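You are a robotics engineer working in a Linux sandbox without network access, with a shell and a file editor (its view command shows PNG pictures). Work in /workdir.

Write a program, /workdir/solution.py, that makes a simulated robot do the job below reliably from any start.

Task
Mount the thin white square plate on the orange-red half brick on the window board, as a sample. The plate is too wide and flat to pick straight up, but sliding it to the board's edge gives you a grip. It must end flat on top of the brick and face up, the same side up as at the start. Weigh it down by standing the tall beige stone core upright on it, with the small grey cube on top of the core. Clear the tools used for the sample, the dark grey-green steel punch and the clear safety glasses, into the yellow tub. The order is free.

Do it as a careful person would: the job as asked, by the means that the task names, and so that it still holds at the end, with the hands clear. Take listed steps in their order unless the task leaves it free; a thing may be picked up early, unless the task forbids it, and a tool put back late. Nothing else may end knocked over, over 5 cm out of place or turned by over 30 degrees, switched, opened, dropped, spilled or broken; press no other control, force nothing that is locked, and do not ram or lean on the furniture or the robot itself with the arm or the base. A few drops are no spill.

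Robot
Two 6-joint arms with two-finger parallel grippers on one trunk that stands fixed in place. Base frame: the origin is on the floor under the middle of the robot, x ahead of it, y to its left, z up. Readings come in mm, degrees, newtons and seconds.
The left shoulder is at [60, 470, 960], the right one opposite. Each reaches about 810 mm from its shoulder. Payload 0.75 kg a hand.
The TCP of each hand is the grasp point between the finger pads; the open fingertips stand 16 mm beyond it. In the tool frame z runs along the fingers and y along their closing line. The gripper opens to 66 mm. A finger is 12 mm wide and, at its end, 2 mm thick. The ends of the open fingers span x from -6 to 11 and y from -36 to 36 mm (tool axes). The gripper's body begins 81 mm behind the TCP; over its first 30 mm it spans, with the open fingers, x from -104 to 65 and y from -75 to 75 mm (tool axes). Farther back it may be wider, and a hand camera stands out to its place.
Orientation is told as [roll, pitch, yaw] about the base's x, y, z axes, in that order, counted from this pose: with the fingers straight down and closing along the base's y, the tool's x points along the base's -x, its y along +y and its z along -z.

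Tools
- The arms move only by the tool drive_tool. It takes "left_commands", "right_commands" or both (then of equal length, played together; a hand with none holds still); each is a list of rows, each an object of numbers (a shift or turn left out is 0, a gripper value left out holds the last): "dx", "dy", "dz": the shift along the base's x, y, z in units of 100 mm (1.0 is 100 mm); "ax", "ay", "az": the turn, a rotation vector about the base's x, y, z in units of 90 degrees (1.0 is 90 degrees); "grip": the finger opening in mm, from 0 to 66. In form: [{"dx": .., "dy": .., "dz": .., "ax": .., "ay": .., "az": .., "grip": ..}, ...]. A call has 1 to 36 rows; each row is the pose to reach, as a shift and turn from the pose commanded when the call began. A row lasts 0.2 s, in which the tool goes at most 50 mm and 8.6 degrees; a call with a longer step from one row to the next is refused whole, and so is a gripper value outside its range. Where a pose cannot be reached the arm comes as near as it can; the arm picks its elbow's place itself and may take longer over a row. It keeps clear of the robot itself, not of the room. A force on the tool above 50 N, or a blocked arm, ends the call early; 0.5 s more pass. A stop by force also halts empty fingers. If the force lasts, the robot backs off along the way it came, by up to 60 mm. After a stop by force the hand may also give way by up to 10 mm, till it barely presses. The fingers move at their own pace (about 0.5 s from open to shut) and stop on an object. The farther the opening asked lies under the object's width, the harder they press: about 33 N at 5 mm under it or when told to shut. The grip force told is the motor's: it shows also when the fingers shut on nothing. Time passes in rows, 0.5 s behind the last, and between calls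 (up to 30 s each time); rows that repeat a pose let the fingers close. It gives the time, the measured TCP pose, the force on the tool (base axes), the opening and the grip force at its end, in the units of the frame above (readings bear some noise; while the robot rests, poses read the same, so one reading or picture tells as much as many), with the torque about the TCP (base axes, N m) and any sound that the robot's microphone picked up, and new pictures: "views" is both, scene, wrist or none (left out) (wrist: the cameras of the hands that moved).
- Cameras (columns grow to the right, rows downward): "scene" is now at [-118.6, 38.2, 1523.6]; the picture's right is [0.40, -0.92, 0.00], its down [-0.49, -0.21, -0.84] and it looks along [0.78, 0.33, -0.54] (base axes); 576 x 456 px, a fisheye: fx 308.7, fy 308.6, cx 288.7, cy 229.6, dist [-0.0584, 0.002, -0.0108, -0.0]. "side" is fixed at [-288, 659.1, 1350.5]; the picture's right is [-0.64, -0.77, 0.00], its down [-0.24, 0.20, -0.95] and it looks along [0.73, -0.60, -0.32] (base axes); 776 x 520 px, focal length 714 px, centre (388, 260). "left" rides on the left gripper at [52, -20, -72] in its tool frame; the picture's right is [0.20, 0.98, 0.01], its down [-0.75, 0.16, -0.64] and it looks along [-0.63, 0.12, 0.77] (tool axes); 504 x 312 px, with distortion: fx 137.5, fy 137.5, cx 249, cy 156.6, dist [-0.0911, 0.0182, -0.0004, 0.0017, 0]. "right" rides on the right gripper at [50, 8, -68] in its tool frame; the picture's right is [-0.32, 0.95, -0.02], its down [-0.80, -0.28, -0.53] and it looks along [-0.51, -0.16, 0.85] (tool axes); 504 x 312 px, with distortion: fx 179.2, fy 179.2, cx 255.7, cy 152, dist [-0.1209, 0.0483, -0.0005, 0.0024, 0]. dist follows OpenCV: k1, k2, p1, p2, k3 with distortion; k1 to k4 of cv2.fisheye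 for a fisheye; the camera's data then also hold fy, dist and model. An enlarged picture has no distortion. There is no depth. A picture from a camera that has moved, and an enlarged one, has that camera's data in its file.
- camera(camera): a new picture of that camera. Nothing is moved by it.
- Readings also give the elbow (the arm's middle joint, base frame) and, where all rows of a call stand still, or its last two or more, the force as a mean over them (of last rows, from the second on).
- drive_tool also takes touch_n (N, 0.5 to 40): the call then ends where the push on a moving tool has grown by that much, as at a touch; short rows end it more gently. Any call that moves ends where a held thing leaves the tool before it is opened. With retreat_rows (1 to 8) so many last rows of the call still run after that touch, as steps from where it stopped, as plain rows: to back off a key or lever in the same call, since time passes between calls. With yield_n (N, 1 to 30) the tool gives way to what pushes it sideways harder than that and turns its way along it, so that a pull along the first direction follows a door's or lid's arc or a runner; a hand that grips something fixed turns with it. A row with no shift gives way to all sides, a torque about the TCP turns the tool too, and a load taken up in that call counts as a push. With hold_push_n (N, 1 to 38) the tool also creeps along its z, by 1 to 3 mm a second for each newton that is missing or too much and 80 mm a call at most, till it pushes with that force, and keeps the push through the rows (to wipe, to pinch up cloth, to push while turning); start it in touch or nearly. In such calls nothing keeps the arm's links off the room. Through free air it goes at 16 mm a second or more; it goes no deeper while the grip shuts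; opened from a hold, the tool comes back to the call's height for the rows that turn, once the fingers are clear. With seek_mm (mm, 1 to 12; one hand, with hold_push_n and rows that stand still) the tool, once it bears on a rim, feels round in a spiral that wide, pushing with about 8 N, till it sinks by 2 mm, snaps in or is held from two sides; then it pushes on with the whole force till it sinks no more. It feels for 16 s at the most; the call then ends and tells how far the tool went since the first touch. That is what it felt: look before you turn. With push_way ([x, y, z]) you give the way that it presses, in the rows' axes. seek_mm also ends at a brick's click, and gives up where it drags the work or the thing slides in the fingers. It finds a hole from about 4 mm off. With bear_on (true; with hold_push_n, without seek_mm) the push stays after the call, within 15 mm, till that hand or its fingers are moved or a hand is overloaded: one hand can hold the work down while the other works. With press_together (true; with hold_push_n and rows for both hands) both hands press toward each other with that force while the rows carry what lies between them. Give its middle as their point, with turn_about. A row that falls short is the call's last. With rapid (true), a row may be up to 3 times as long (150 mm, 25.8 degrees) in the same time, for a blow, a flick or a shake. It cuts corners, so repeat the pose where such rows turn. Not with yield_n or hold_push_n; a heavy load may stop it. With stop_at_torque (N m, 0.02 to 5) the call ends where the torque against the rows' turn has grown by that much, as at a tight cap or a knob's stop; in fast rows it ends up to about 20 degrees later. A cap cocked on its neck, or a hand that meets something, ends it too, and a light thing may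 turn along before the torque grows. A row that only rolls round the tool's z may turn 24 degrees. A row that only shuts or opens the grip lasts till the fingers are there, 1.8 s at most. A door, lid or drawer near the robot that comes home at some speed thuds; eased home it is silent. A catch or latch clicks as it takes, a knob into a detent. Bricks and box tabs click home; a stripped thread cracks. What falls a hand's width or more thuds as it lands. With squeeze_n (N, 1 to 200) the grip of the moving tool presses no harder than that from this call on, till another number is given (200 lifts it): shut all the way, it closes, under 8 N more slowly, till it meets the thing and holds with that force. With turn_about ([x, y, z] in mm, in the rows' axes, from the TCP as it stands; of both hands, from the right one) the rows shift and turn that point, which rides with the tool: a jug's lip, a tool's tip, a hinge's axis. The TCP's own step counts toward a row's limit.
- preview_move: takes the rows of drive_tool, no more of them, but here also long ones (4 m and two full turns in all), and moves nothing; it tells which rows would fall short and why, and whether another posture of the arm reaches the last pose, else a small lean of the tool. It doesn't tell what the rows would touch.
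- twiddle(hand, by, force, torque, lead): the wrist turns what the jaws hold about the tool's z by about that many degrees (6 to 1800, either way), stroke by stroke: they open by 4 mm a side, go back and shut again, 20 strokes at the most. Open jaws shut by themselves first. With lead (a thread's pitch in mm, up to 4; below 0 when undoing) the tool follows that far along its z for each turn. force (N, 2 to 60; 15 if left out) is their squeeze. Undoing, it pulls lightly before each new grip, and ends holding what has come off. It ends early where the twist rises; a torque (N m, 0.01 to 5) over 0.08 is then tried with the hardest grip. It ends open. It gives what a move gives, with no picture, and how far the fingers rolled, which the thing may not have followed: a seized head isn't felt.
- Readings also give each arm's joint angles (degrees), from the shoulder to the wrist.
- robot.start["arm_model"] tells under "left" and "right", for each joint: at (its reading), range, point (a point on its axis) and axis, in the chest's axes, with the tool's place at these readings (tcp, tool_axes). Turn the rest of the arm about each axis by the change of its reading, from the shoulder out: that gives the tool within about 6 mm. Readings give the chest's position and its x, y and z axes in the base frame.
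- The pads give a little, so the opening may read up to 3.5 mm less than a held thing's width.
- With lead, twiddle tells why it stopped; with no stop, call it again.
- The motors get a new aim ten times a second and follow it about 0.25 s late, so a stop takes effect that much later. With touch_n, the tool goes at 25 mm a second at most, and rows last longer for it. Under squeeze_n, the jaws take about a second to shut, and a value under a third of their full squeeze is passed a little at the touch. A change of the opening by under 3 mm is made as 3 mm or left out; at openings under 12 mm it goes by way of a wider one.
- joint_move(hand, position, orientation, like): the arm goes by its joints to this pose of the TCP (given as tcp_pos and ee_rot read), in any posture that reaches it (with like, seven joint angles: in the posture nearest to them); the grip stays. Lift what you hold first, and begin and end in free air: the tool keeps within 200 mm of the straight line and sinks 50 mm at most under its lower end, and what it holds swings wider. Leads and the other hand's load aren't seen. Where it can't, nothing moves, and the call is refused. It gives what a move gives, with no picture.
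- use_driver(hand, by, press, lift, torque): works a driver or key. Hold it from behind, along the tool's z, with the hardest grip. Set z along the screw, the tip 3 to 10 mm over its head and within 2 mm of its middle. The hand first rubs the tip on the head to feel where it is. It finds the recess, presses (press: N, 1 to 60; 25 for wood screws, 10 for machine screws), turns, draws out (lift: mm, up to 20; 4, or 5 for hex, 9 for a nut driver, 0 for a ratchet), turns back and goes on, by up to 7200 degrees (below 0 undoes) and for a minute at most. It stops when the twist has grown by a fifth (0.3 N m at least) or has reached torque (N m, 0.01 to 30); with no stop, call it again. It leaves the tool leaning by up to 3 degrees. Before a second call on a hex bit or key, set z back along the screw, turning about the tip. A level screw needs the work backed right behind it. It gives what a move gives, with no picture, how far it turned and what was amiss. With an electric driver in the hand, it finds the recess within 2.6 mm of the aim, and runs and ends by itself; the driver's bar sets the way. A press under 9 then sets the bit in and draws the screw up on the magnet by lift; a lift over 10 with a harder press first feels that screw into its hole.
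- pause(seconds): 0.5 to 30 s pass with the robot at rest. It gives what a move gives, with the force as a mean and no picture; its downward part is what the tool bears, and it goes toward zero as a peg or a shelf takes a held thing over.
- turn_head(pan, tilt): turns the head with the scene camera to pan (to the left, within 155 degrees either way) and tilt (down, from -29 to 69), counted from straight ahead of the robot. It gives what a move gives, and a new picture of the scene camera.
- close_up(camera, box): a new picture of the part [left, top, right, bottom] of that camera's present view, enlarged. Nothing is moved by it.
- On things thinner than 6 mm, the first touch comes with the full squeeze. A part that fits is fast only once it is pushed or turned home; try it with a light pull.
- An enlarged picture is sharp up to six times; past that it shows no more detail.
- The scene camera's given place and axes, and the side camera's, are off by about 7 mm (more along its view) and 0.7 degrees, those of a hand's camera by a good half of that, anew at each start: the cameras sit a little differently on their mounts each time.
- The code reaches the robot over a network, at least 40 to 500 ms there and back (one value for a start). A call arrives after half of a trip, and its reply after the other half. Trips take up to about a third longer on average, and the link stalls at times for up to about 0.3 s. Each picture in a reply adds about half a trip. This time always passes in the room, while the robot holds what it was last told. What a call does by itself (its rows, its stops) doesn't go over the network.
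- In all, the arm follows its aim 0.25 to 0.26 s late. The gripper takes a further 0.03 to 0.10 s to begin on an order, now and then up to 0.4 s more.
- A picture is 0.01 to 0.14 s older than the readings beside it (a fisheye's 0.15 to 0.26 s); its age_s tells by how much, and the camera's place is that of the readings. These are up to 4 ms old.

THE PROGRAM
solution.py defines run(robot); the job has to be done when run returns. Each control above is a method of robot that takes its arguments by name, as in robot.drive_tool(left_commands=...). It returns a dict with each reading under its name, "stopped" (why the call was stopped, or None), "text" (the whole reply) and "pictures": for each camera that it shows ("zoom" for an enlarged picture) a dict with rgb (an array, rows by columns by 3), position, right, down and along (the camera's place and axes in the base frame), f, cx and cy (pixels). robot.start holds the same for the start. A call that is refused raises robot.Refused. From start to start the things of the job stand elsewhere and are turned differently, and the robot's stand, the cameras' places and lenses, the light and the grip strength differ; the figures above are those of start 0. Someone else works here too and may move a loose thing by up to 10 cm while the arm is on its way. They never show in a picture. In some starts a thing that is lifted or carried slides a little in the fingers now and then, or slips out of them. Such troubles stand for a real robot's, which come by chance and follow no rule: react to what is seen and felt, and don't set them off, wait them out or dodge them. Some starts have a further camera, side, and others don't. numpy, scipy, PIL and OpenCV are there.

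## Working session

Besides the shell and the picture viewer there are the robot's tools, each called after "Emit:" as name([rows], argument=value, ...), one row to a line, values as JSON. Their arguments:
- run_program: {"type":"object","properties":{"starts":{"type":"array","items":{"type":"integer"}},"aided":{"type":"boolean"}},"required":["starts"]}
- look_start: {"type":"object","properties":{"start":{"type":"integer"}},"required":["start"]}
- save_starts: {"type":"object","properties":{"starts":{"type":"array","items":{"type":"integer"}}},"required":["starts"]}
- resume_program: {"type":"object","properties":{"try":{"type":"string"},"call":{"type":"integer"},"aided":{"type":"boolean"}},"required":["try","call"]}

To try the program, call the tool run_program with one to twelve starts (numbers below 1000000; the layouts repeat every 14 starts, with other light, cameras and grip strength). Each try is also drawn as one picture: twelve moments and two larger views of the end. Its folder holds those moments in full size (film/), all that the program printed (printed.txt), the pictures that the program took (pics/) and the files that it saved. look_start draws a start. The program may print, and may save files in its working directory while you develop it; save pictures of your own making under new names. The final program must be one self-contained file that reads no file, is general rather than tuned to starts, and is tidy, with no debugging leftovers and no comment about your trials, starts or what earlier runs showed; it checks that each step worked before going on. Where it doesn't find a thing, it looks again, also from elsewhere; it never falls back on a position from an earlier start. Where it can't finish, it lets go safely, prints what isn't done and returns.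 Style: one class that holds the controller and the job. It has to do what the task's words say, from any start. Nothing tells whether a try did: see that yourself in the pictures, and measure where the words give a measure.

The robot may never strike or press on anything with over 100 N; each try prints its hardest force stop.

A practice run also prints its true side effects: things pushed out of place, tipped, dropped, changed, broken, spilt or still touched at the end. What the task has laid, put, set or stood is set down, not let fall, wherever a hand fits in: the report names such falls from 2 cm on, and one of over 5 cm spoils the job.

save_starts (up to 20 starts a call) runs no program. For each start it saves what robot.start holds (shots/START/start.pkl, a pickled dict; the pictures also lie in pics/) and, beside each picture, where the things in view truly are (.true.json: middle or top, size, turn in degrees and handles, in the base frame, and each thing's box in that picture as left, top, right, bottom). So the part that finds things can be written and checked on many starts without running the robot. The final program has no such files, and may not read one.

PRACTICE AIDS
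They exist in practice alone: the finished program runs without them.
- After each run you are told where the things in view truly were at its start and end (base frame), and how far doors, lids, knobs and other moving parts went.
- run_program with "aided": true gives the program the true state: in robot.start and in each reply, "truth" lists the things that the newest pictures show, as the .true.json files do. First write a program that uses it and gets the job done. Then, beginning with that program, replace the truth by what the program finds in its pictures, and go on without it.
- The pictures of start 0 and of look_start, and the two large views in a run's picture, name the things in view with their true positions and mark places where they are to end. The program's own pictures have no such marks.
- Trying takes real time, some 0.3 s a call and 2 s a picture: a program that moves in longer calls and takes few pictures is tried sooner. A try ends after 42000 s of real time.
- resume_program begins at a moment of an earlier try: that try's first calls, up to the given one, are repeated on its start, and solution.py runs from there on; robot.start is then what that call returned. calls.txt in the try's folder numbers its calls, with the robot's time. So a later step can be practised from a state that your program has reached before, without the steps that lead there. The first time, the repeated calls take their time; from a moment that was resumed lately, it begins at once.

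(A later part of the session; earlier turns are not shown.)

```bash
cd /workdir && ls && ls runs 2>/dev/null | tail -20
```

```text
__pycache__
ba.py
build.sh
core.py
core_old.py
dev.py
e1.py
e10.py
e11.py
e12.py
e13.py
e14.py
e15.py
e16.py
e17.py
e18.py
e2.py
e3.py
e4.py
e5.py
e6.py
e7.py
e8.py
e9.py
ed.py
full.py
kin.py
layouts.pkl
lg.sh
lib.py
long.sh
mont.py
off.py
par.sh
pics
reg.py
replay.py
runs
seq.py
sh.sh
shots
sim.py
solution.py
solution_028.py
solution_033.py
src
src_v1
src_v2
src_v3
src_v4
src_v5
src_v6
src_v7
src_v8
start0
stops.py
summ.py
t1.py
t10.py
t11.py
t12.py
t13.py
t14.py
t15.py
t16.py
t17.py
t18.py
t19.py
t2.py
t20.py
t21.py
t22.py
t23.py
t24.py
t25.py
t26.py
t27.py
t28.py
t29.py
t3.py
t30.py
t31.py
t32.py
t33.py
t34.py
t35.py
t36.py
t37.py
t38.py
t39.py
t4.py
t40.py
t41.py
t42.py
t43.py
t44.py
t45.py
t5.py
t6.py
t7.py
t8.py
t9.py
v
x1.py
x2.py
x3.py
x4.py
x5.py
029_start70060
029_start70075
029_start70104
029_start70122
029_start70138
029_start70153
031_start70104
032_start70104
033_start70198
033_start70199
033_start70200
033_start70201
033_start70202
033_start70203
033_start70204
033_start70205
033_start70206
033_start70207
033_start70208
033_start70209
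```

```bash
cd /workdir; ls runs/033_start70200; ls runs/033_start70200/film; cat runs/033_start70200/printed.txt | cut -c1-200; for r in runs/033_start*; do echo "== $r"; cat $r/printed.txt | cut -c1-150 | uniq -c; done
```

```text
calls.txt
film
film.png
pics
printed.txt
solution.py
00_0s.png
01_21s.png
02_62s.png
03_90s.png
04_127s.png
05_217s.png
06_301s.png
07_376s.png
08_479s.png
09_630s.png
10_828s.png
11_999s.png
Setback: something has been moved
Setback: no hand gets at the cube
Setback: no hand gets at the cube
Setback: no hand gets at the cube
Setback: no hand gets at the cube
Setback: no hand gets at the cube
Setback: no hand gets at the cube
Setback: no hand gets at the cube
Setback: no hand gets at the cube
Setback: no hand gets at the cube
Setback: no hand gets at the cube
Setback: no hand gets at the cube
Setback: no hand gets at the cube
Not in place: cube.
== runs/033_start70198
      1 Setback: the left arm was stopped: stopped in row 8 (left hand): the held thing left the tool; the commanded pose is now the measured one
      1 The job is done.
== runs/033_start70199
      1 The job is done.
== runs/033_start70200
      1 Setback: something has been moved
     12 Setback: no hand gets at the cube
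      1 Not in place: cube.
== runs/033_start70201
      1 Setback: something has been moved
      1 The job is done.
== runs/033_start70202
      1 Setback: lost sight of the punch
      1 The job is done.
== runs/033_start70203
      1 The job is done.
== runs/033_start70204
      1 The job is done.
== runs/033_start70205
      1 Setback: someone has moved the punch
      1 Setback: the left arm was stopped: stopped in row 8 (left hand): the held thing left the tool; the commanded pose is now the measured one
      1 The job is done.
== runs/033_start70206
      1 Setback: something has been moved
      1 The job is done.
== runs/033_start70207
      1 Setback: lost sight of the punch
      1 The job is done.
== runs/033_start70208
      1 The job is done.
== runs/033_start70209
      1 The job is done.
```

```bash
cd /workdir && cat src/p6_plan.py
```

```text
    # ---------------------------------------------------------------- choosing grips and places

    def effort(self, hand, poses, opening, touching, lift=0, back=0, least=1, load=None):
        """How awkward tool poses and the ways up and back from them are; infinite if blocked."""
        start = self.joints_for(hand, poses)
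        joints = [start] + [self.postures(hand, self.shift(z=lift * share) @ poses, start, load)
                            for share in (0.5, 1) if lift]
        joints = np.array(joints + [self.joints_for(hand, poses @ self.shift(z=-back * share))
                                    for share in (0.5, 1) if back])
        leeway, sweep = self.leeway(hand, joints).min(0), np.ptp(joints, axis=0).max(-1)
        room = np.where((leeway > 4 + least) & (sweep < (40 if load else 75)), 40.0, -40)
        for stage in joints:
            free = room > least
            if free.any():
                gaps = self.clearance(hand, stage[free], opening, touching)
                room[free] = np.minimum(room[free], gaps)
        stretch = np.maximum(65 - start[:, 2], 0) / 15
        costs = 80 / np.maximum(room + 4, 1) + 30 / np.maximum(leeway, 1) + stretch ** 2
        costs += 2 * np.maximum(self.strain(hand, start, load) - 0.9 * MOST_STRAIN, 0)
        return np.where(room > least, costs, np.inf)

    def whims(self, count):
        """Extra costs that grow with the tries at a thing, so that a plan that fails is varied."""
        return np.random.default_rng(self.tries).random(count) * 3 * max(self.tries - 2, 0)

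    @staticmethod
    def heading(vector):
        return np.degrees(np.arctan2(vector[..., Y], vector[..., X]))

    def grips(self, name, pose, anywhere=False):
        """Tool poses for gripping a thing as it lies, and how little each is liked.

        A thing that is only to be slid may be gripped anywhere along its length, and askew.
        """
        if name == "plate":
            return self.plate_grips(pose)
        spots, askews = {"punch": (12,), "glasses": (-45, 45)}.get(name, (0,)), (0,)
        if name == "core" and abs(pose[Z, Z]) > 0.9:
            bearings, leans, heights = np.arange(0, 360, 10), np.arange(0, 81, 10), (84, 98)
        elif name == "cube":
            bearings = self.heading(pose[:, X]) + np.arange(0, 360, 90)
            leans, askews, heights = np.arange(-30, 61, 5), np.arange(-16, 17, 8), (11,)
        else:
            bearings = self.heading(pose[:, Z if name == "core" else X]) + np.array([0, 180])
            leans, heights = np.arange(-45, 46, 5), (2.5 if name == "punch" else 7,)
            if anywhere:
                end = max(SIZES[name]) / 2 - 8
                spots = np.linspace(-min(end, 60), end, 7)
                leans, askews = np.arange(-60, 61, 15), np.arange(-30, 31, 10)
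        bearing, lean, spot, askew, height = self.combinations(
            bearings, leans, spots, askews, heights)
        sine = np.sin(np.radians(lean))
        tips = self.shift(*pose[:3, 3]) @ self.turn(Z, bearings[0]) @ self.shift(spot)
        tips[:, Z, 3] += height + 5 * np.abs(sine) - self.height_of(name, pose)
        tips = (tips @ self.turn(Z, bearing + askew - bearings[0])
                @ self.shift(0 if name in TOOLS else 14 * sine))
        grips = self.hand_pose(tips, 0, lean) @ self.shift(*TIPS_TO_TCP)
        slanting = 6 if name in TOOLS and not anywhere else 25
        costs = np.abs(np.abs(lean) - 30) / slanting + (askew / 7) ** 2 + (height - heights[0]) / 7
        return grips, costs

    def plate_grips(self, plate):
        """Grips on the plate's overhang. The lower finger passes under it, short of the board."""
        slant, pitch, spin = self.combinations(range(-55, 56, 5), range(2, 33, 3), (-90, 90))
        bearing = self.heading(self.board[:, X]) + slant
        askew = np.radians((bearing - self.heading(plate[:, X]) + 45) % 90 - 45)
        rim, slope = SIZES["plate"][X] / 2 / np.cos(askew), np.radians(slant)
        free = (self.on_board(plate)[X] + 5 + 5 * np.abs(np.sin(slope))) / np.cos(slope)
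        depth = np.minimum(rim - free, 28)
        rise = FULL_OPENING / 2 - 7 - depth * np.sin(np.radians(pitch))
        rise = np.minimum(rise, 6 + 70 * np.sin(np.radians(pitch)))
        underside = self.shift(*plate[:2, 3], self.board[Z, 3])
        grips = (underside @ self.turn(Z, bearing) @ self.shift(depth - rim) @ self.turn(Y, pitch)
                 @ self.shift(z=rise) @ self.turn(Y, 90) @ self.turn(Z, spin)
                 @ self.shift(*TIPS_TO_TCP))
        usable = depth > 14 + 6 * np.abs(askew)
        return grips[usable], (pitch / 4 + (28 - depth) ** 2 / 25)[usable]

    def in_hand(self, name, grip, pose):
        """A thing's pose in the tool's frame once the fingers have closed on it."""
        if name == "plate":
            bearing, pitch = self.heading(grip[:, Z]), -np.degrees(np.arcsin(grip[Z, Z]))
            rim = self.shift(*pose[:3, 3]) @ self.turn(Z, bearing) @ self.shift(-46, 0, -4)
            pose = rim @ self.turn(Y, pitch) @ np.linalg.inv(rim) @ pose
        elif name != "core":
            askew = (self.heading(grip[:, Y]) - self.heading(pose[:, X]) + 45) % 90 - 45
            pivot = self.shift(*grip[:3, 3])
            pose = pivot @ self.turn(Z, askew) @ np.linalg.inv(pivot) @ pose
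        in_hand = np.linalg.inv(grip) @ pose
        in_hand[Y, 3] = 0
        return in_hand

    def places(self, name, in_hand, target):
        """Tool poses for setting a held thing on or in a target, and how little each is liked."""
        if name == "plate" and target == "brick":
            return self.places_on_brick(in_hand)
        if name == "plate":
            return self.last_grip[None], np.zeros(1)
        if target not in self.known_places:
            choices = {"tub": self.places_in_tub, "board": self.places_on_board}
            self.known_places[target] = choices.get(target, self.places_on_spot)(name)
        poses, costs = self.known_places[target]
        tilts = np.array((0, -6, 6) if name == "cube" else (0,))[:, None]
        poses = self.floor_of(target) @ poses @ np.linalg.inv(in_hand) @ self.turn(Y, tilts)
        return np.vstack(poses), np.hstack(costs + 1.5 * np.abs(tilts))

    def floor_of(self, target):
        """The level frame from which the places on or in a target count."""
        if target == "board":
            return self.board
        floor = self.top_of(target)
        if target == "tub":
            floor[Z, 3] = self.board[Z, 3] + TUB_WALL
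        if target == "plate":
            floor[:2, 3] += np.clip((self.things["brick"] - floor)[:2, 3] / 2, -7, 7)
        return floor

    def places_on_spot(self, name):
        """The poses in which a thing can stand on one spot, all liked alike."""
        rolls = {"core": (0, 180), "glasses": ROLLS["glasses"]}.get(name, (0,))
        bearing, roll = self.combinations(range(0, 360, 10), rolls)
        attitudes = self.turn(Z, bearing) @ self.turn(X, roll)
        return self.shift(z=self.height_of(name, attitudes)) @ attitudes, np.zeros(len(roll))

    def places_on_board(self, name):
        """Roomy places from which a thing can be taken anew, and how little each is liked."""
        x, y = self.combinations(np.arange(70, 170, 30), np.arange(240, 600, 30))
        spots, attitudes = self.shift(x, y), self.places_on_spot(name)[0]
        obstacles = self.obstacles(("board", name))
        room = self.gap(self.board @ spots, np.array([(0, 0, 5)]), obstacles, 160)
        costs = 200 / np.maximum(room - SIZES[name][Y] / 2, 5) + self.whims(len(x))
        costs += np.hypot(x - RELAY_SPOT[X], y - RELAY_SPOT[Y]) / 50
        best = np.argsort(costs)[:24 if name == "punch" else 3]
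        poses = np.vstack(spots[best, None] @ attitudes)
        costs = np.repeat(costs[best], len(attitudes))
        free = self.gap(self.board @ poses, self.thing_points(name), obstacles) > 4
        poses, costs = poses[free], costs[free]
        if name == "punch" and free.any():
            costs += self.prospects(name, self.board @ poses)
        return poses, costs

    def prospects(self, name, poses):
        """For each pose of a tool, the least effort of a grip that gets it into the tub."""
        efforts = np.full(len(poses), 60.0)
        holds = np.linalg.inv(self.grips(name, poses[0])[0]) @ poses[0]
        for hand, in_hand in itertools.product(self.hands, holds):
            if np.isfinite(self.best_place(hand, name, in_hand, "tub", FOLDED, least=2)[0]):
                effort = self.effort(hand, poses @ np.linalg.inv(in_hand), GRIPS[name][0],
                                     ("board", name), 40, 60)
                efforts = np.minimum(efforts, effort)
        return efforts

    def lowered(self, name, poses):
        """Poses over the tub's floor, lowered till the thing nearly meets tub or content."""
        x, y, z = np.mgrid[-80:81:2, -80:81:2, 0:200:2]
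        cells = np.stack([x, y, z], -1)
        taken = (np.hypot(x, y) > SIZES["tub"][X] / 2) & (z < SIZES["tub"][Z])
        for other, pose, half in self.obstacles():
            if other in ("tub", *self.cleared):
                local = self.apply(np.linalg.inv(pose) @ self.floor_of("tub"), cells)
                taken |= self.distance(other, half, local) < 3
        relief, rises = (taken * z).max(-1), 0
        for point in self.thing_points(name):
            at = poses[:, :3] @ np.r_[point, 1]
            rows, columns = np.clip(at[:, :2].T / 2 + 40.5, 0, 80).astype(int)
            rises = np.maximum(rises, relief[rows, columns] - at[:, Z])
        return self.shift(z=rises) @ poses

    def across_tub(self, name, flip):
        """The pose on the tub's floor in which a tool lies lowest, rising along x."""
        ahead, slant = self.combinations(np.arange(-20, 31, 2), np.arange(30, 70, 2))
        poses = self.lowered(name, self.shift(ahead) @ self.turn(Y, -slant) @ self.turn(Z, flip))
        return poses[poses[:, Z, 3].argmin()]

    def places_in_tub(self, name):
        """Places where a tool stands aslant in the tub, or nearly, and how little each is liked.

        The first tool goes across the middle, where it would slide anyway, and the next beside it.
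        """
        choices = np.arange(0, 360, 10), np.arange(48, 67, 3), np.arange(0, 40, 4), 0, 0
        for first in self.cleared.values():
            choices = (self.heading(first[:, X]) + np.array([0, 180]), np.arange(50, 91, 5),
                       (-10, 0, 10), np.r_[-45:-30:2, 0, 31:46:2], np.arange(0, 360, 90))
        bearing, slant, ahead, aside, roll, flip = self.combinations(*choices, (0, 180))
        poses = self.lowered(name, self.turn(Z, bearing) @ self.shift(ahead, aside)
                             @ self.turn(Y, -slant) @ self.turn(X, roll) @ self.turn(Z, flip))
        poses = poses[np.argsort(poses[:, Z, 3])[:900]]
        poses = poses[poses[:, Z, 3] < 115]
        return poses, ((poses[:, Z, 3] - 50) / 12) ** 2

    def room_on_way_down(self, name, poses, touching, lift, least):
        """The room round a thing that is lowered to each pose; exact only above the least."""
        room, obstacles = np.full(len(poses), 40.0), self.obstacles(touching)
        for height in np.arange(0, lift + 1, 20):
            free = room > least
            gaps = self.gap(self.shift(z=height) @ poses[free], self.thing_points(name), obstacles)
            room[free] = np.minimum(room[free], gaps)
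        return room

    def places_on_brick(self, in_hand):
        """Poses that lay the plate's far rim on the brick, with the lower finger beside it."""
        brick, top = self.things["brick"], self.top_of("brick")

        def outside(frames, points):
            local = self.apply(np.linalg.inv(brick) @ frames, points)
            return (np.abs(local[..., :2]) - np.array(SIZES["brick"][:2]) / 2).max(-1)

        bearing, pitch = self.combinations(np.arange(-120, 121, 6), np.arange(0, 19, 3))
        shorts = np.arange(0, 40, 2)[:, None]
        face_up = self.turn(Z, 90 * np.sign(in_hand[Y, Z]))
        poses = self.turn(Z, bearing) @ self.turn(Y, 90 + pitch) @ face_up
        middles = (top @ self.turn(Z, bearing) @ self.shift(-shorts))[..., :3, 3]
        poses = self.shift(*np.moveaxis(middles - (poses @ in_hand)[:, :3, 3], -1, 0)) @ poses
        tips = [(PAD_X + x, 0, FINGERTIP) for x in (-6, 0, 6)]
        margin = -outside(poses @ in_hand, [(0, 0, 0)])[..., 0]
        rank = np.cumsum(outside(poses, tips).min(-1) > 6, 0)
        usable = np.isin(rank, (1, 4, 7)) & (margin > 10)
        poses, costs = poses[usable], (pitch / 4 + shorts / 8 + 60 / np.maximum(margin, 1))[usable]
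        low = -np.array(SIZES["plate"]) / 2
        underside = self.surface_points(self.corners(low, low * (-1, -1, 1)), 6)[::2]
        heights = self.apply(poses @ in_hand, underside)[..., Z]
        lowest = np.where(outside(poses @ in_hand, underside) < 0, heights, np.inf).min(1)
        poses[:, Z, 3] += top[Z, 3] - lowest
        gets_free = heights.max(1) - lowest < FULL_OPENING / 2 - 9
        return poses[gets_free], costs[gets_free]

    @staticmethod
    def lift_for(target):
        """How far above its place a thing is brought before it is lowered."""
        return {"tub": SIZES["tub"][Z] + 15, "plate": 42}.get(target, 30)

    def best_place(self, hand, name, in_hand, target, near, least=1):
        """The least cost among tool poses for setting a thing down, and that pose.

        Once the hand is there, with no room to spare asked for, staying near counts for more.
        """
        poses, costs = self.places(name, in_hand, target)
        if not len(poses):
            return np.inf, None
        below = {"tub": (), "plate": ("plate", "brick")}.get(target, (target,))
        touching, lift = ("board", name, *below), self.lift_for(target)
        costs = costs + self.effort(hand, poses, GRIPS[name][0], touching, lift,
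                                    0 if target == "tub" else 60, least)
        poses, costs = poses[np.isfinite(costs)], costs[np.isfinite(costs)]
        if not len(poses):
            return np.inf, None
        room = self.room_on_way_down(name, poses @ in_hand, touching, lift, least)
        costs += np.where(room > least, 40 / np.maximum(room + 4, 1), np.inf)
        way = self.joints_for(hand, self.shift(z=lift) @ poses) - near
        costs += np.sqrt(np.linalg.norm(way * JOINT_LEVERS, axis=1)) / 8
        if self.strain(hand, near, name) > MOST_STRAIN:
            costs[way[:, 1] < least / 2] = np.inf
        return costs.min(), poses[costs.argmin()]

    def ranked(self, name, grips, lift):
        """The cost, hand and tool pose of the grips that are in reach, the best first."""
        poses, liking = grips
        options = []
        for hand in self.hands if len(poses) else ():
            costs = liking + self.whims(len(poses))
            costs += self.effort(hand, poses, GRIPS[name][0], ("board", name), lift, 60, load=name)
            options += [(costs[i], hand, poses[i]) for i in np.argsort(costs)[:120]]
        return sorted((option for option in options if option[0] < np.inf), key=FIRST)

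    def best_grip(self, name, pose, target):
        """The cost, hand and tool pose of the grip that best serves to pick and place a thing."""
        placing, best = [], (np.inf, None, None)
        for cost, hand, grip in self.ranked(name, self.grips(name, pose), 40):
            if cost + 0.7 * min(placing, default=0) < best[0]:
                start, in_hand = self.joints_for(hand, grip), self.in_hand(name, grip, pose)
                lifted = self.postures(hand, self.shift(z=40) @ grip, start, name)
                more, _ = self.best_place(hand, name, in_hand, target, lifted)
                placing += [more] if np.isfinite(more) else []
                best = (cost + more, hand, grip) if cost + more < best[0] else best
        return best

    def best_slide(self, name):
        """The hand, grip and shift that slide a thing to where there is more room round it."""
        x, y = self.combinations(np.arange(45, 166, 20), np.arange(200, 660, 20))
        obstacles, best = self.obstacles(("board", "table", name)), (np.inf,)
        grips = self.grips(name, self.things[name], anywhere=True)
        for cost, hand, grip in self.ranked(name, grips, 0)[:48:3]:
            pose = grip @ self.in_hand(name, grip, self.things[name])
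            shifts = (self.board @ self.shift(x, y) - pose)[:, :2, 3]
            stages = [self.shift(*share.T) for share in np.linspace(0, shifts, 13)]
            room = np.array([self.gap(stage @ pose, self.thing_points(name), obstacles, 80)
                             for stage in stages])
            efforts = [self.effort(hand, stage @ grip, GRIPS[name][0], ("board", name), 0, 60)
                       for stage in stages[3::3]]
            costs = cost + np.max(efforts, 0) + 600 / np.maximum(room[-1], 1) + self.whims(len(x))
            costs += (np.hypot(*shifts.T) + np.hypot(x - RELAY_SPOT[X], y - RELAY_SPOT[Y])) / 30
            costs += 2 * np.maximum(-room[0], 0)
            costs[room.min(0) < np.minimum(room[0], 6) - 2] = np.inf
            if costs.min() < best[0]:
                best = costs.min(), hand, grip, shifts[costs.argmin()]
        if np.isinf(best[0]):
            raise self.Setback(f"no hand gets at the {name}")
        return best[1:]

    def way_to_edge(self):
        """Two shifts of the plate, past the other things, to where its overhang is easy to grip."""
        plate = self.things["plate"]
        start = self.on_board(plate)[:2]

        def moved(spots):
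            return self.shift(*((spots - start) @ self.board[:2, :2].T).T) @ plate

        xs, ys = np.arange(0, BOARD_DEPTH, 3), np.arange(0, WORK_SPAN[1], 3)
        poses = moved(np.transpose(self.combinations(xs, ys)))
        gaps = self.gap(poses, self.thing_points("plate")[::3],
                        self.obstacles(("board", "table", "plate"))).reshape(len(xs), len(ys))

        def toil(begin, end):
            cells = np.int32(np.linspace(begin, end, 40) / 3 + 0.5)
            cells = np.clip(cells, 0, np.array(gaps.shape) - 1)
            crowding = 400 / np.maximum(gaps[cells[..., X], cells[..., Y]], 1) ** 2
            return np.linalg.norm(end - begin, axis=-1) * (1 + crowding.mean(0)) / 40

        vias, options = np.transpose(self.combinations(xs[9::4], ys[60::4])), []
        for end in np.transpose(self.combinations((13, 19), np.arange(210, 701, 25))):
            toils = toil(start, vias) + toil(vias, end)
            grips, costs = self.plate_grips(moved(end + (2, 0)))
            if toils.min() < 250 and len(grips):
                costs = [costs + self.effort(hand, grips, FULL_OPENING, ("board", "plate"), 40, 60)
                         for hand in self.hands]
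                toils += 80 / end[X]
                via = vias[toils.argmin()]
                options.append((np.min(costs) + toils.min(), toils.min(), via, end))
        best = np.inf, None
        for cost, toils, via, end in sorted(options, key=FIRST)[:12]:
            if cost + 20 < best[0]:
                cost = toils + self.best_grip("plate", moved(end + (2, 0)), "brick")[0]
                best = (cost, [via, end]) if cost < best[0] else best
        if best[1] is None:
            raise self.Setback("the plate has no clear way to the edge")
        return (np.array(best[1]) - start) @ self.board[:2, :2].T

    def way_to_middle(self):
        """The shift that brings the plate as near to the brick's middle as other things allow."""
        plate = self.things["plate"]
        shifts = np.linspace(0, self.things["brick"] - plate, 12)[:, :2, 3]
        room = self.gap(self.shift(*shifts.T) @ plate, self.thing_points("plate"),
                        self.obstacles(("board", "brick", "plate")))
        return shifts[int(np.cumprod(room >= min(room[0], 8)).sum()) - 1]

    def best_touch(self, spot, opening, way):
        """The hand, tool pose and shifts that take the fingertips along most of a way.

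        They set out from a spot that counts from the middle of the plate's top.
        """
        bearing, lean = self.combinations(np.arange(0, 360, 15), (-20, 0, 12, 24, 36, 48))
        tips = self.top_of("plate") @ self.shift(z=4.5 * np.abs(np.sin(np.radians(lean))))
        starts = self.hand_pose(tips @ self.shift(*spot), bearing, lean) @ self.shift(*TIPS_TO_TCP)
        liking = np.abs(lean) / 24 + np.maximum(starts[:, :2, Z] @ spot[:2] - 8, 0) / 2
        corners = np.vstack([(0, 0), way])
        shifts = np.vstack([np.linspace(a, b, 6) for a, b in zip(corners, corners[1:])])
        poses, options = self.shift(*shifts.T)[:, None] @ starts, []
        for hand in self.hands:
            efforts = np.array([self.effort(hand, stage, opening, ("board", "plate", "brick"), 40)
                                for stage in poses])
            efforts[1:][np.abs(np.diff(self.joints_for(hand, poses), axis=0)).max(2) > 40] = np.inf
            costs = liking + np.maximum.accumulate(efforts) + self.whims(len(lean))
            options += [(costs[i].min() + 15 * (len(shifts) - i), hand, starts[costs[i].argmin()],
                         shifts[:i + 1]) for i in range(1, len(shifts))]
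        cost, *plan = min(options, key=FIRST)
        if np.isinf(cost):
            raise self.Setback("no hand gets at the plate")
        return plan
```

View /workdir/runs/033_start70200/film.png

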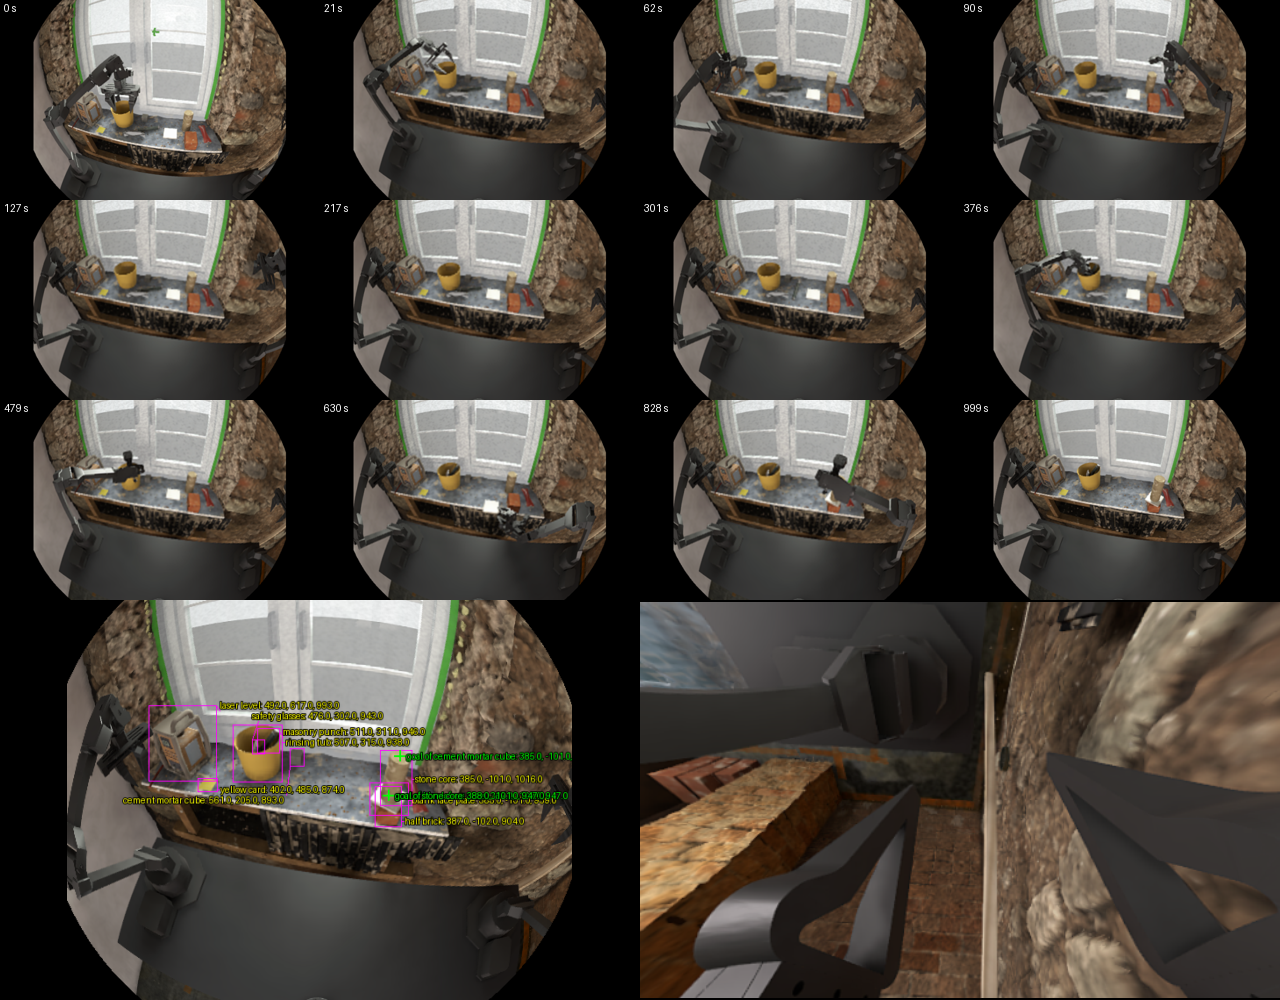

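```bash
cd /workdir && cat src/p7_job.py
```

```text
    # ---------------------------------------------------------------- the job

    def approach(self, hand, name, pose, hover):
        """Goes near a thing and looks at it again. Gives the tool pose for where it really is."""
        planned = self.things[name]
        self.travel(hand, hover)
        views = [self.board_view(), self.hand_view(hand)]
        if self.look_again(name, views):
            raise self.Setback("something has been moved")
        _, self.things[name] = self.confirm(name, planned, self.evidence_near(name, planned, views))
        pose = self.things[name] @ np.linalg.inv(planned) @ pose
        touching = "board", name, SUPPORTS.get(name)
        if self.clearance(hand, self.joints_for(hand, pose[None]), None, touching)[0] < -4:
            raise self.Setback(f"there is no room for the hand at the {name}")
        return pose

    def take_hold(self, name, hand, grip):
        """Closes the fingers on a thing, and gives the tool pose at which they did."""
        opening, least_width, force = GRIPS[name]
        self.set_fingers(hand, opening)
        grip = self.approach(hand, name, grip, grip @ self.shift(z=-60))
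        try:
            self.close_in(hand, grip @ self.shift(z=[-48, -34]))
            if name == "punch":
                self.feel(hand, self.shift(z=-2) @ grip)
            else:
                self.close_in(hand, grip @ self.shift(z=[-12, 0]))
            self.check_still_there(hand, name)
            self.last_grip = self.tool(hand)
            self.set_fingers(hand, 0, squeeze_n=force)
            if self.opening(hand) < least_width:
                raise self.Setback(f"the fingers missed the {name}")
        except self.Setback:
            self.back_out(hand, name)
            raise
        return grip

    def back_out(self, hand, name):
        """Opens the fingers and draws them back along their length."""
        self.set_fingers(hand, GRIPS[name][0])
        self.glide(hand, self.tool_pose(hand, self.goal(hand)) @ self.shift(z=-60))

    def pick(self, name, hand, grip):
        """Grips a thing and lifts it clear of the board."""
        grip = self.take_hold(name, hand, grip)
        self.held[hand] = name, self.in_hand(name, self.tool(hand), self.things.pop(name))
        self.last_seen.pop(name, None)
        self.glide(hand, self.shift(z=40) @ grip)

    def slide(self, name):
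        """Draws a thing along the board, out of a place where it can't be gripped for lifting."""
        hand, grip, shift = self.best_slide(name)
        grip = self.take_hold(name, hand, grip)
        try:
            self.glide(hand, self.shift(z=1) @ grip)
            self.glide(hand, self.shift(*shift, 1) @ grip)
            self.things[name] = self.tool(hand) @ self.in_hand(name, grip, self.things[name])
        finally:
            self.back_out(hand, name)

    def put(self, hand, target):
        """Brings the held thing over its place, looks at both, sets it down and lets go."""
        name, above = self.held[hand][0], self.shift(z=self.lift_for(target))
        for looks in range(MOST_LOOKS + 1):
            cost, pose = self.best_place(hand, *self.held[hand], target, self.goal(hand), least=-2)
            if np.isinf(cost) or looks == MOST_LOOKS:
                raise self.Setback(f"the {name} can't be set down as it is held")
            if looks and self.miss(hand, above @ pose) < 16:
                break
            # The core can slide down in the fingers by more than it is carried over things.
            self.travel(hand, above @ pose, stop_short=name == "core" and not looks)
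            views = [self.board_view(), self.hand_view(hand)]
            self.refit_load(hand, views)
            self.look_again(target, views)
        if target == "tub":
            self.glide(hand, self.shift(z=-10) @ above @ pose)
            self.feel(hand, pose, 40 if self.cleared else 15, 40)
        else:
            self.feel(hand, pose)
        self.check_still_there(hand, target)
        if target == "brick":
            self.check_lower_finger(hand)
        self.let_go(hand, target)

    def check_still_there(self, hand, name):
        """Takes a last look at a thing before the fingers open or close."""
        if name in self.things:
            space = self.things[name][:3, 3] + self.corners((-130, -130, -50), (130, 130, 50))
            if self.has_moved(name, [self.scene_view(space), self.hand_view(hand)]):
                raise self.Setback(f"someone has moved the {name}")

    def check_lower_finger(self, hand):
        """Opens the fingers a little. If that lifts the hand, the lower one is over the brick."""
        tool = self.tool(hand)
        self.set_fingers(hand, 26)
        if self.tool(hand)[Z, 3] > tool[Z, 3] + 3:
            self.set_fingers(hand, 0)
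            self.things["brick"] = self.shift(*-7 * tool[:2, Z]) @ self.things["brick"]
            raise self.Setback("the lower finger bears on the brick")

    def let_go(self, hand, target):
        """Opens the fingers and draws them away."""
        name, in_hand = self.held[hand]
        pose = self.resting_pose(name, self.tool(hand) @ in_hand, target)
        aim = self.tool_pose(hand, self.goal(hand))
        self.set_fingers(hand, GRIPS[name][0])
        del self.held[hand]
        if target == "tub":
            self.cleared[name] = pose
            self.glide(hand, self.shift(z=self.lift_for(target)) @ aim, 16)
            self.set_fingers(hand, 0)
            if self.opening(hand) >= GRIPS[name][1]:
                del self.cleared[name]
                self.held[hand] = name, in_hand
                raise self.Setback(f"the {name} stuck between the fingers")
        else:
            self.things[name] = pose
            self.glide(hand, aim @ self.shift(z=-60))

    def resting_pose(self, name, pose, target):
        """Where a thing that is let go comes to rest; in the tub, counted from the tub's floor."""
        attitude = self.turn(Z, self.heading(pose[:, X]))
        if target == "tub" and self.cleared:
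            return np.linalg.inv(self.floor_of("tub")) @ pose
        if target == "tub":
            flip = 180 * (pose[Z, X] < 0)
            return attitude @ self.turn(Z, flip) @ self.across_tub(name, flip)
        return self.shift(*pose[:2, 3], self.floor_of(target)[Z, 3] + SIZES[name][Z] / 2) @ attitude

    def drag_plate(self, way):
        """Slides the plate over the board by the shifts of a way, pressing on its top."""
        hand, press, shifts = self.best_touch(8 * self.board[:3, X], DRAG_OPENING, way)
        self.set_fingers(hand, DRAG_OPENING)
        press = self.approach(hand, "plate", press, self.shift(z=40) @ press)
        try:
            self.feel(hand, press)
            self.check_still_there(hand, "plate")
            stops = self.shift(*shifts.T, (self.tool(hand) - press)[Z, 3]) @ press
            path = np.vstack([self.line(a, b) for a, b in zip(stops, stops[1:])])
            path = self.shift(z=-self.overtravel(hand, path, DRAG_FORCE)) @ path
            self.glide(hand, path[0])
            self.follow(hand, self.joints_for(hand, path), 10)
        finally:
            self.glide(hand, self.shift(z=45) @ self.tool_pose(hand, self.goal(hand)))

    def push_plate(self, shift):
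        """Pushes the plate a short way by its rim, which puts no load on what it lies on."""
        ahead = shift / np.linalg.norm(shift)
        rim = SIZES["plate"][X] / 2 / np.abs(ahead @ self.things["plate"][:2, :2]).max()
        spot = np.r_[-(rim + 4 + RUN_UP) * ahead, 2.5 - SIZES["plate"][Z]]
        way = [(RUN_UP + min(np.linalg.norm(shift), 70)) * ahead]
        hand, start, shifts = self.best_touch(spot, 0, way)
        self.set_fingers(hand, 0)
        start = self.approach(hand, "plate", start, self.shift(z=40) @ start)
        try:
            self.close_in(hand, self.shift(z=np.array([28, 14, 5, 0])) @ start)
            self.check_still_there(hand, "plate")
            self.close_in(hand, self.shift(*shifts[1:].T) @ start)
            self.things["plate"] = self.shift(*shifts[-1] - RUN_UP * ahead) @ self.things["plate"]
        finally:
            away = self.shift(*-RUN_UP * ahead, 45)
            self.glide(hand, away @ self.tool_pose(hand, self.goal(hand)))

    def plate_to_edge(self):
        """Drags the plate toward the board's edge; if that hasn't done it, pushes it there."""
        via, end = self.way_to_edge()
        if self.tries < 3 or self.tries % 3 == 0:
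            self.drag_plate([via, end])
        else:
            self.push_plate(via if np.linalg.norm(via) > 25 else end)

    def is_done(self, name):
        """Tells whether a tool is in the tub, or a part of the stack is on its support."""
        if name in TOOLS:
            return name in self.cleared
        support = SUPPORTS[name]
        if support in SUPPORTS and not self.is_done(support):
            return False
        if name not in self.things or support not in self.things:
            return False
        x, y, z = (self.things[name] - self.top_of(support))[:3, 3]
        return abs(z - SIZES[name][Z] / 2) < 3 and np.hypot(x, y) < min(SIZES[support][:2]) / 2

    def advance(self, name):
        """Takes the next step toward having a thing where it belongs."""
        target = SUPPORTS.get(name, "tub")
        for needed in {name, target} - set(self.things):
            raise self.Setback(f"no sign of the {needed}")
        if name == "core" and self.nudges < 3 and np.linalg.norm(self.way_to_middle()) > 8:
            self.nudges += 1
            self.push_plate(self.way_to_middle())
        elif name == "punch" and self.tries % 5 == 4 and "glasses" in self.things:
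            self.bring("glasses", "board")
        else:
            self.bring(name, target)

    def bring(self, name, target):
        """Takes a thing to a target or, if no grip serves for that, to a better place."""
        self.known_places.clear()
        _, hand, grip = self.best_grip(name, self.things[name], target)
        if hand:
            self.pick(name, hand, grip)
            self.put(hand, target)
        elif name == "plate":
            self.plate_to_edge()
        elif target == "board":
            self.slide(name)
        else:
            self.bring(name, "board")

    def still_holds(self, hand):
        """Tells whether a hand has its load yet. A tool lost near the tub may have fallen in."""
        if hand not in self.held:
            return False
        name, in_hand = self.held[hand]
        self.attempt(self.set_fingers, hand, 0)
        if self.opening(hand) >= GRIPS[name][1]:
            return True
        del self.held[hand]
        pose = self.tool(hand) @ in_hand
        if name in TOOLS and np.linalg.norm((pose - self.floor_of("tub"))[:2, 3]) < SIZES["tub"][X]:
            pose[:3, 3] = self.floor_of("tub")[:3, 3] + (0, 0, self.height_of(name, pose))
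            self.dropped[name] = self.resting_pose(name, pose, "tub")
        return False

    def recover(self, hand):
        """Empties a hand after a setback: onto the load's place, the board, or what is below."""
        name = self.held[hand][0]
        for target in [SUPPORTS.get(name, "tub")] * 2 + ["board"] * 2:
            if self.still_holds(hand):
                self.attempt(self.put, hand, target)
        if self.still_holds(hand):
            self.attempt(self.feel, hand, self.tool(hand), 0, self.on_board(self.tool(hand))[Z])
            self.attempt(self.let_go, hand, "board")

    def attempt(self, action, *arguments):
        """Tells whether an action went through."""
        try:
            action(*arguments)
        except (self.Setback, self.robot.Refused) as setback:
            print(f"Setback: {setback}")
            return False
        return True

    def work(self):
        """Surveys the board and takes a step, till all is done or has been tried too often."""
        tries = dict.fromkeys(ORDER, 0)
        for _ in range(len(ORDER) * MOST_TRIES):
            if not self.attempt(self.survey):
                continue
            left = [name for name in ORDER if not self.is_done(name)]
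            ready = [name for name in left
                     if tries[name] < MOST_TRIES and SUPPORTS.get(name) not in left]
            if not ready:
                break
            if set(TOOLS) <= set(ready):
                # The punch needs the whole tub to go in.
                ready.remove("glasses")
            name = min(ready, key=lambda name: tries[name] // 6)
            self.tries = tries[name]
            tries[name] += 1
            self.attempt(self.advance, name)
            for hand in list(self.held):
                self.recover(hand)

    def run(self):
        """Does the job, brings the arms to rest, and tells what is left undone."""
        if any(self.attempt(self.calibrate) for _ in range(3)):
            self.work()
        for hand in SIDES:
            self.attempt(self.rest, hand)
        undone = [name for name in ORDER if not self.is_done(name)]
        print(f"Not in place: {', '.join(undone)}." if undone else "The job is done.")


def run(robot):
    Job(robot).run()
```

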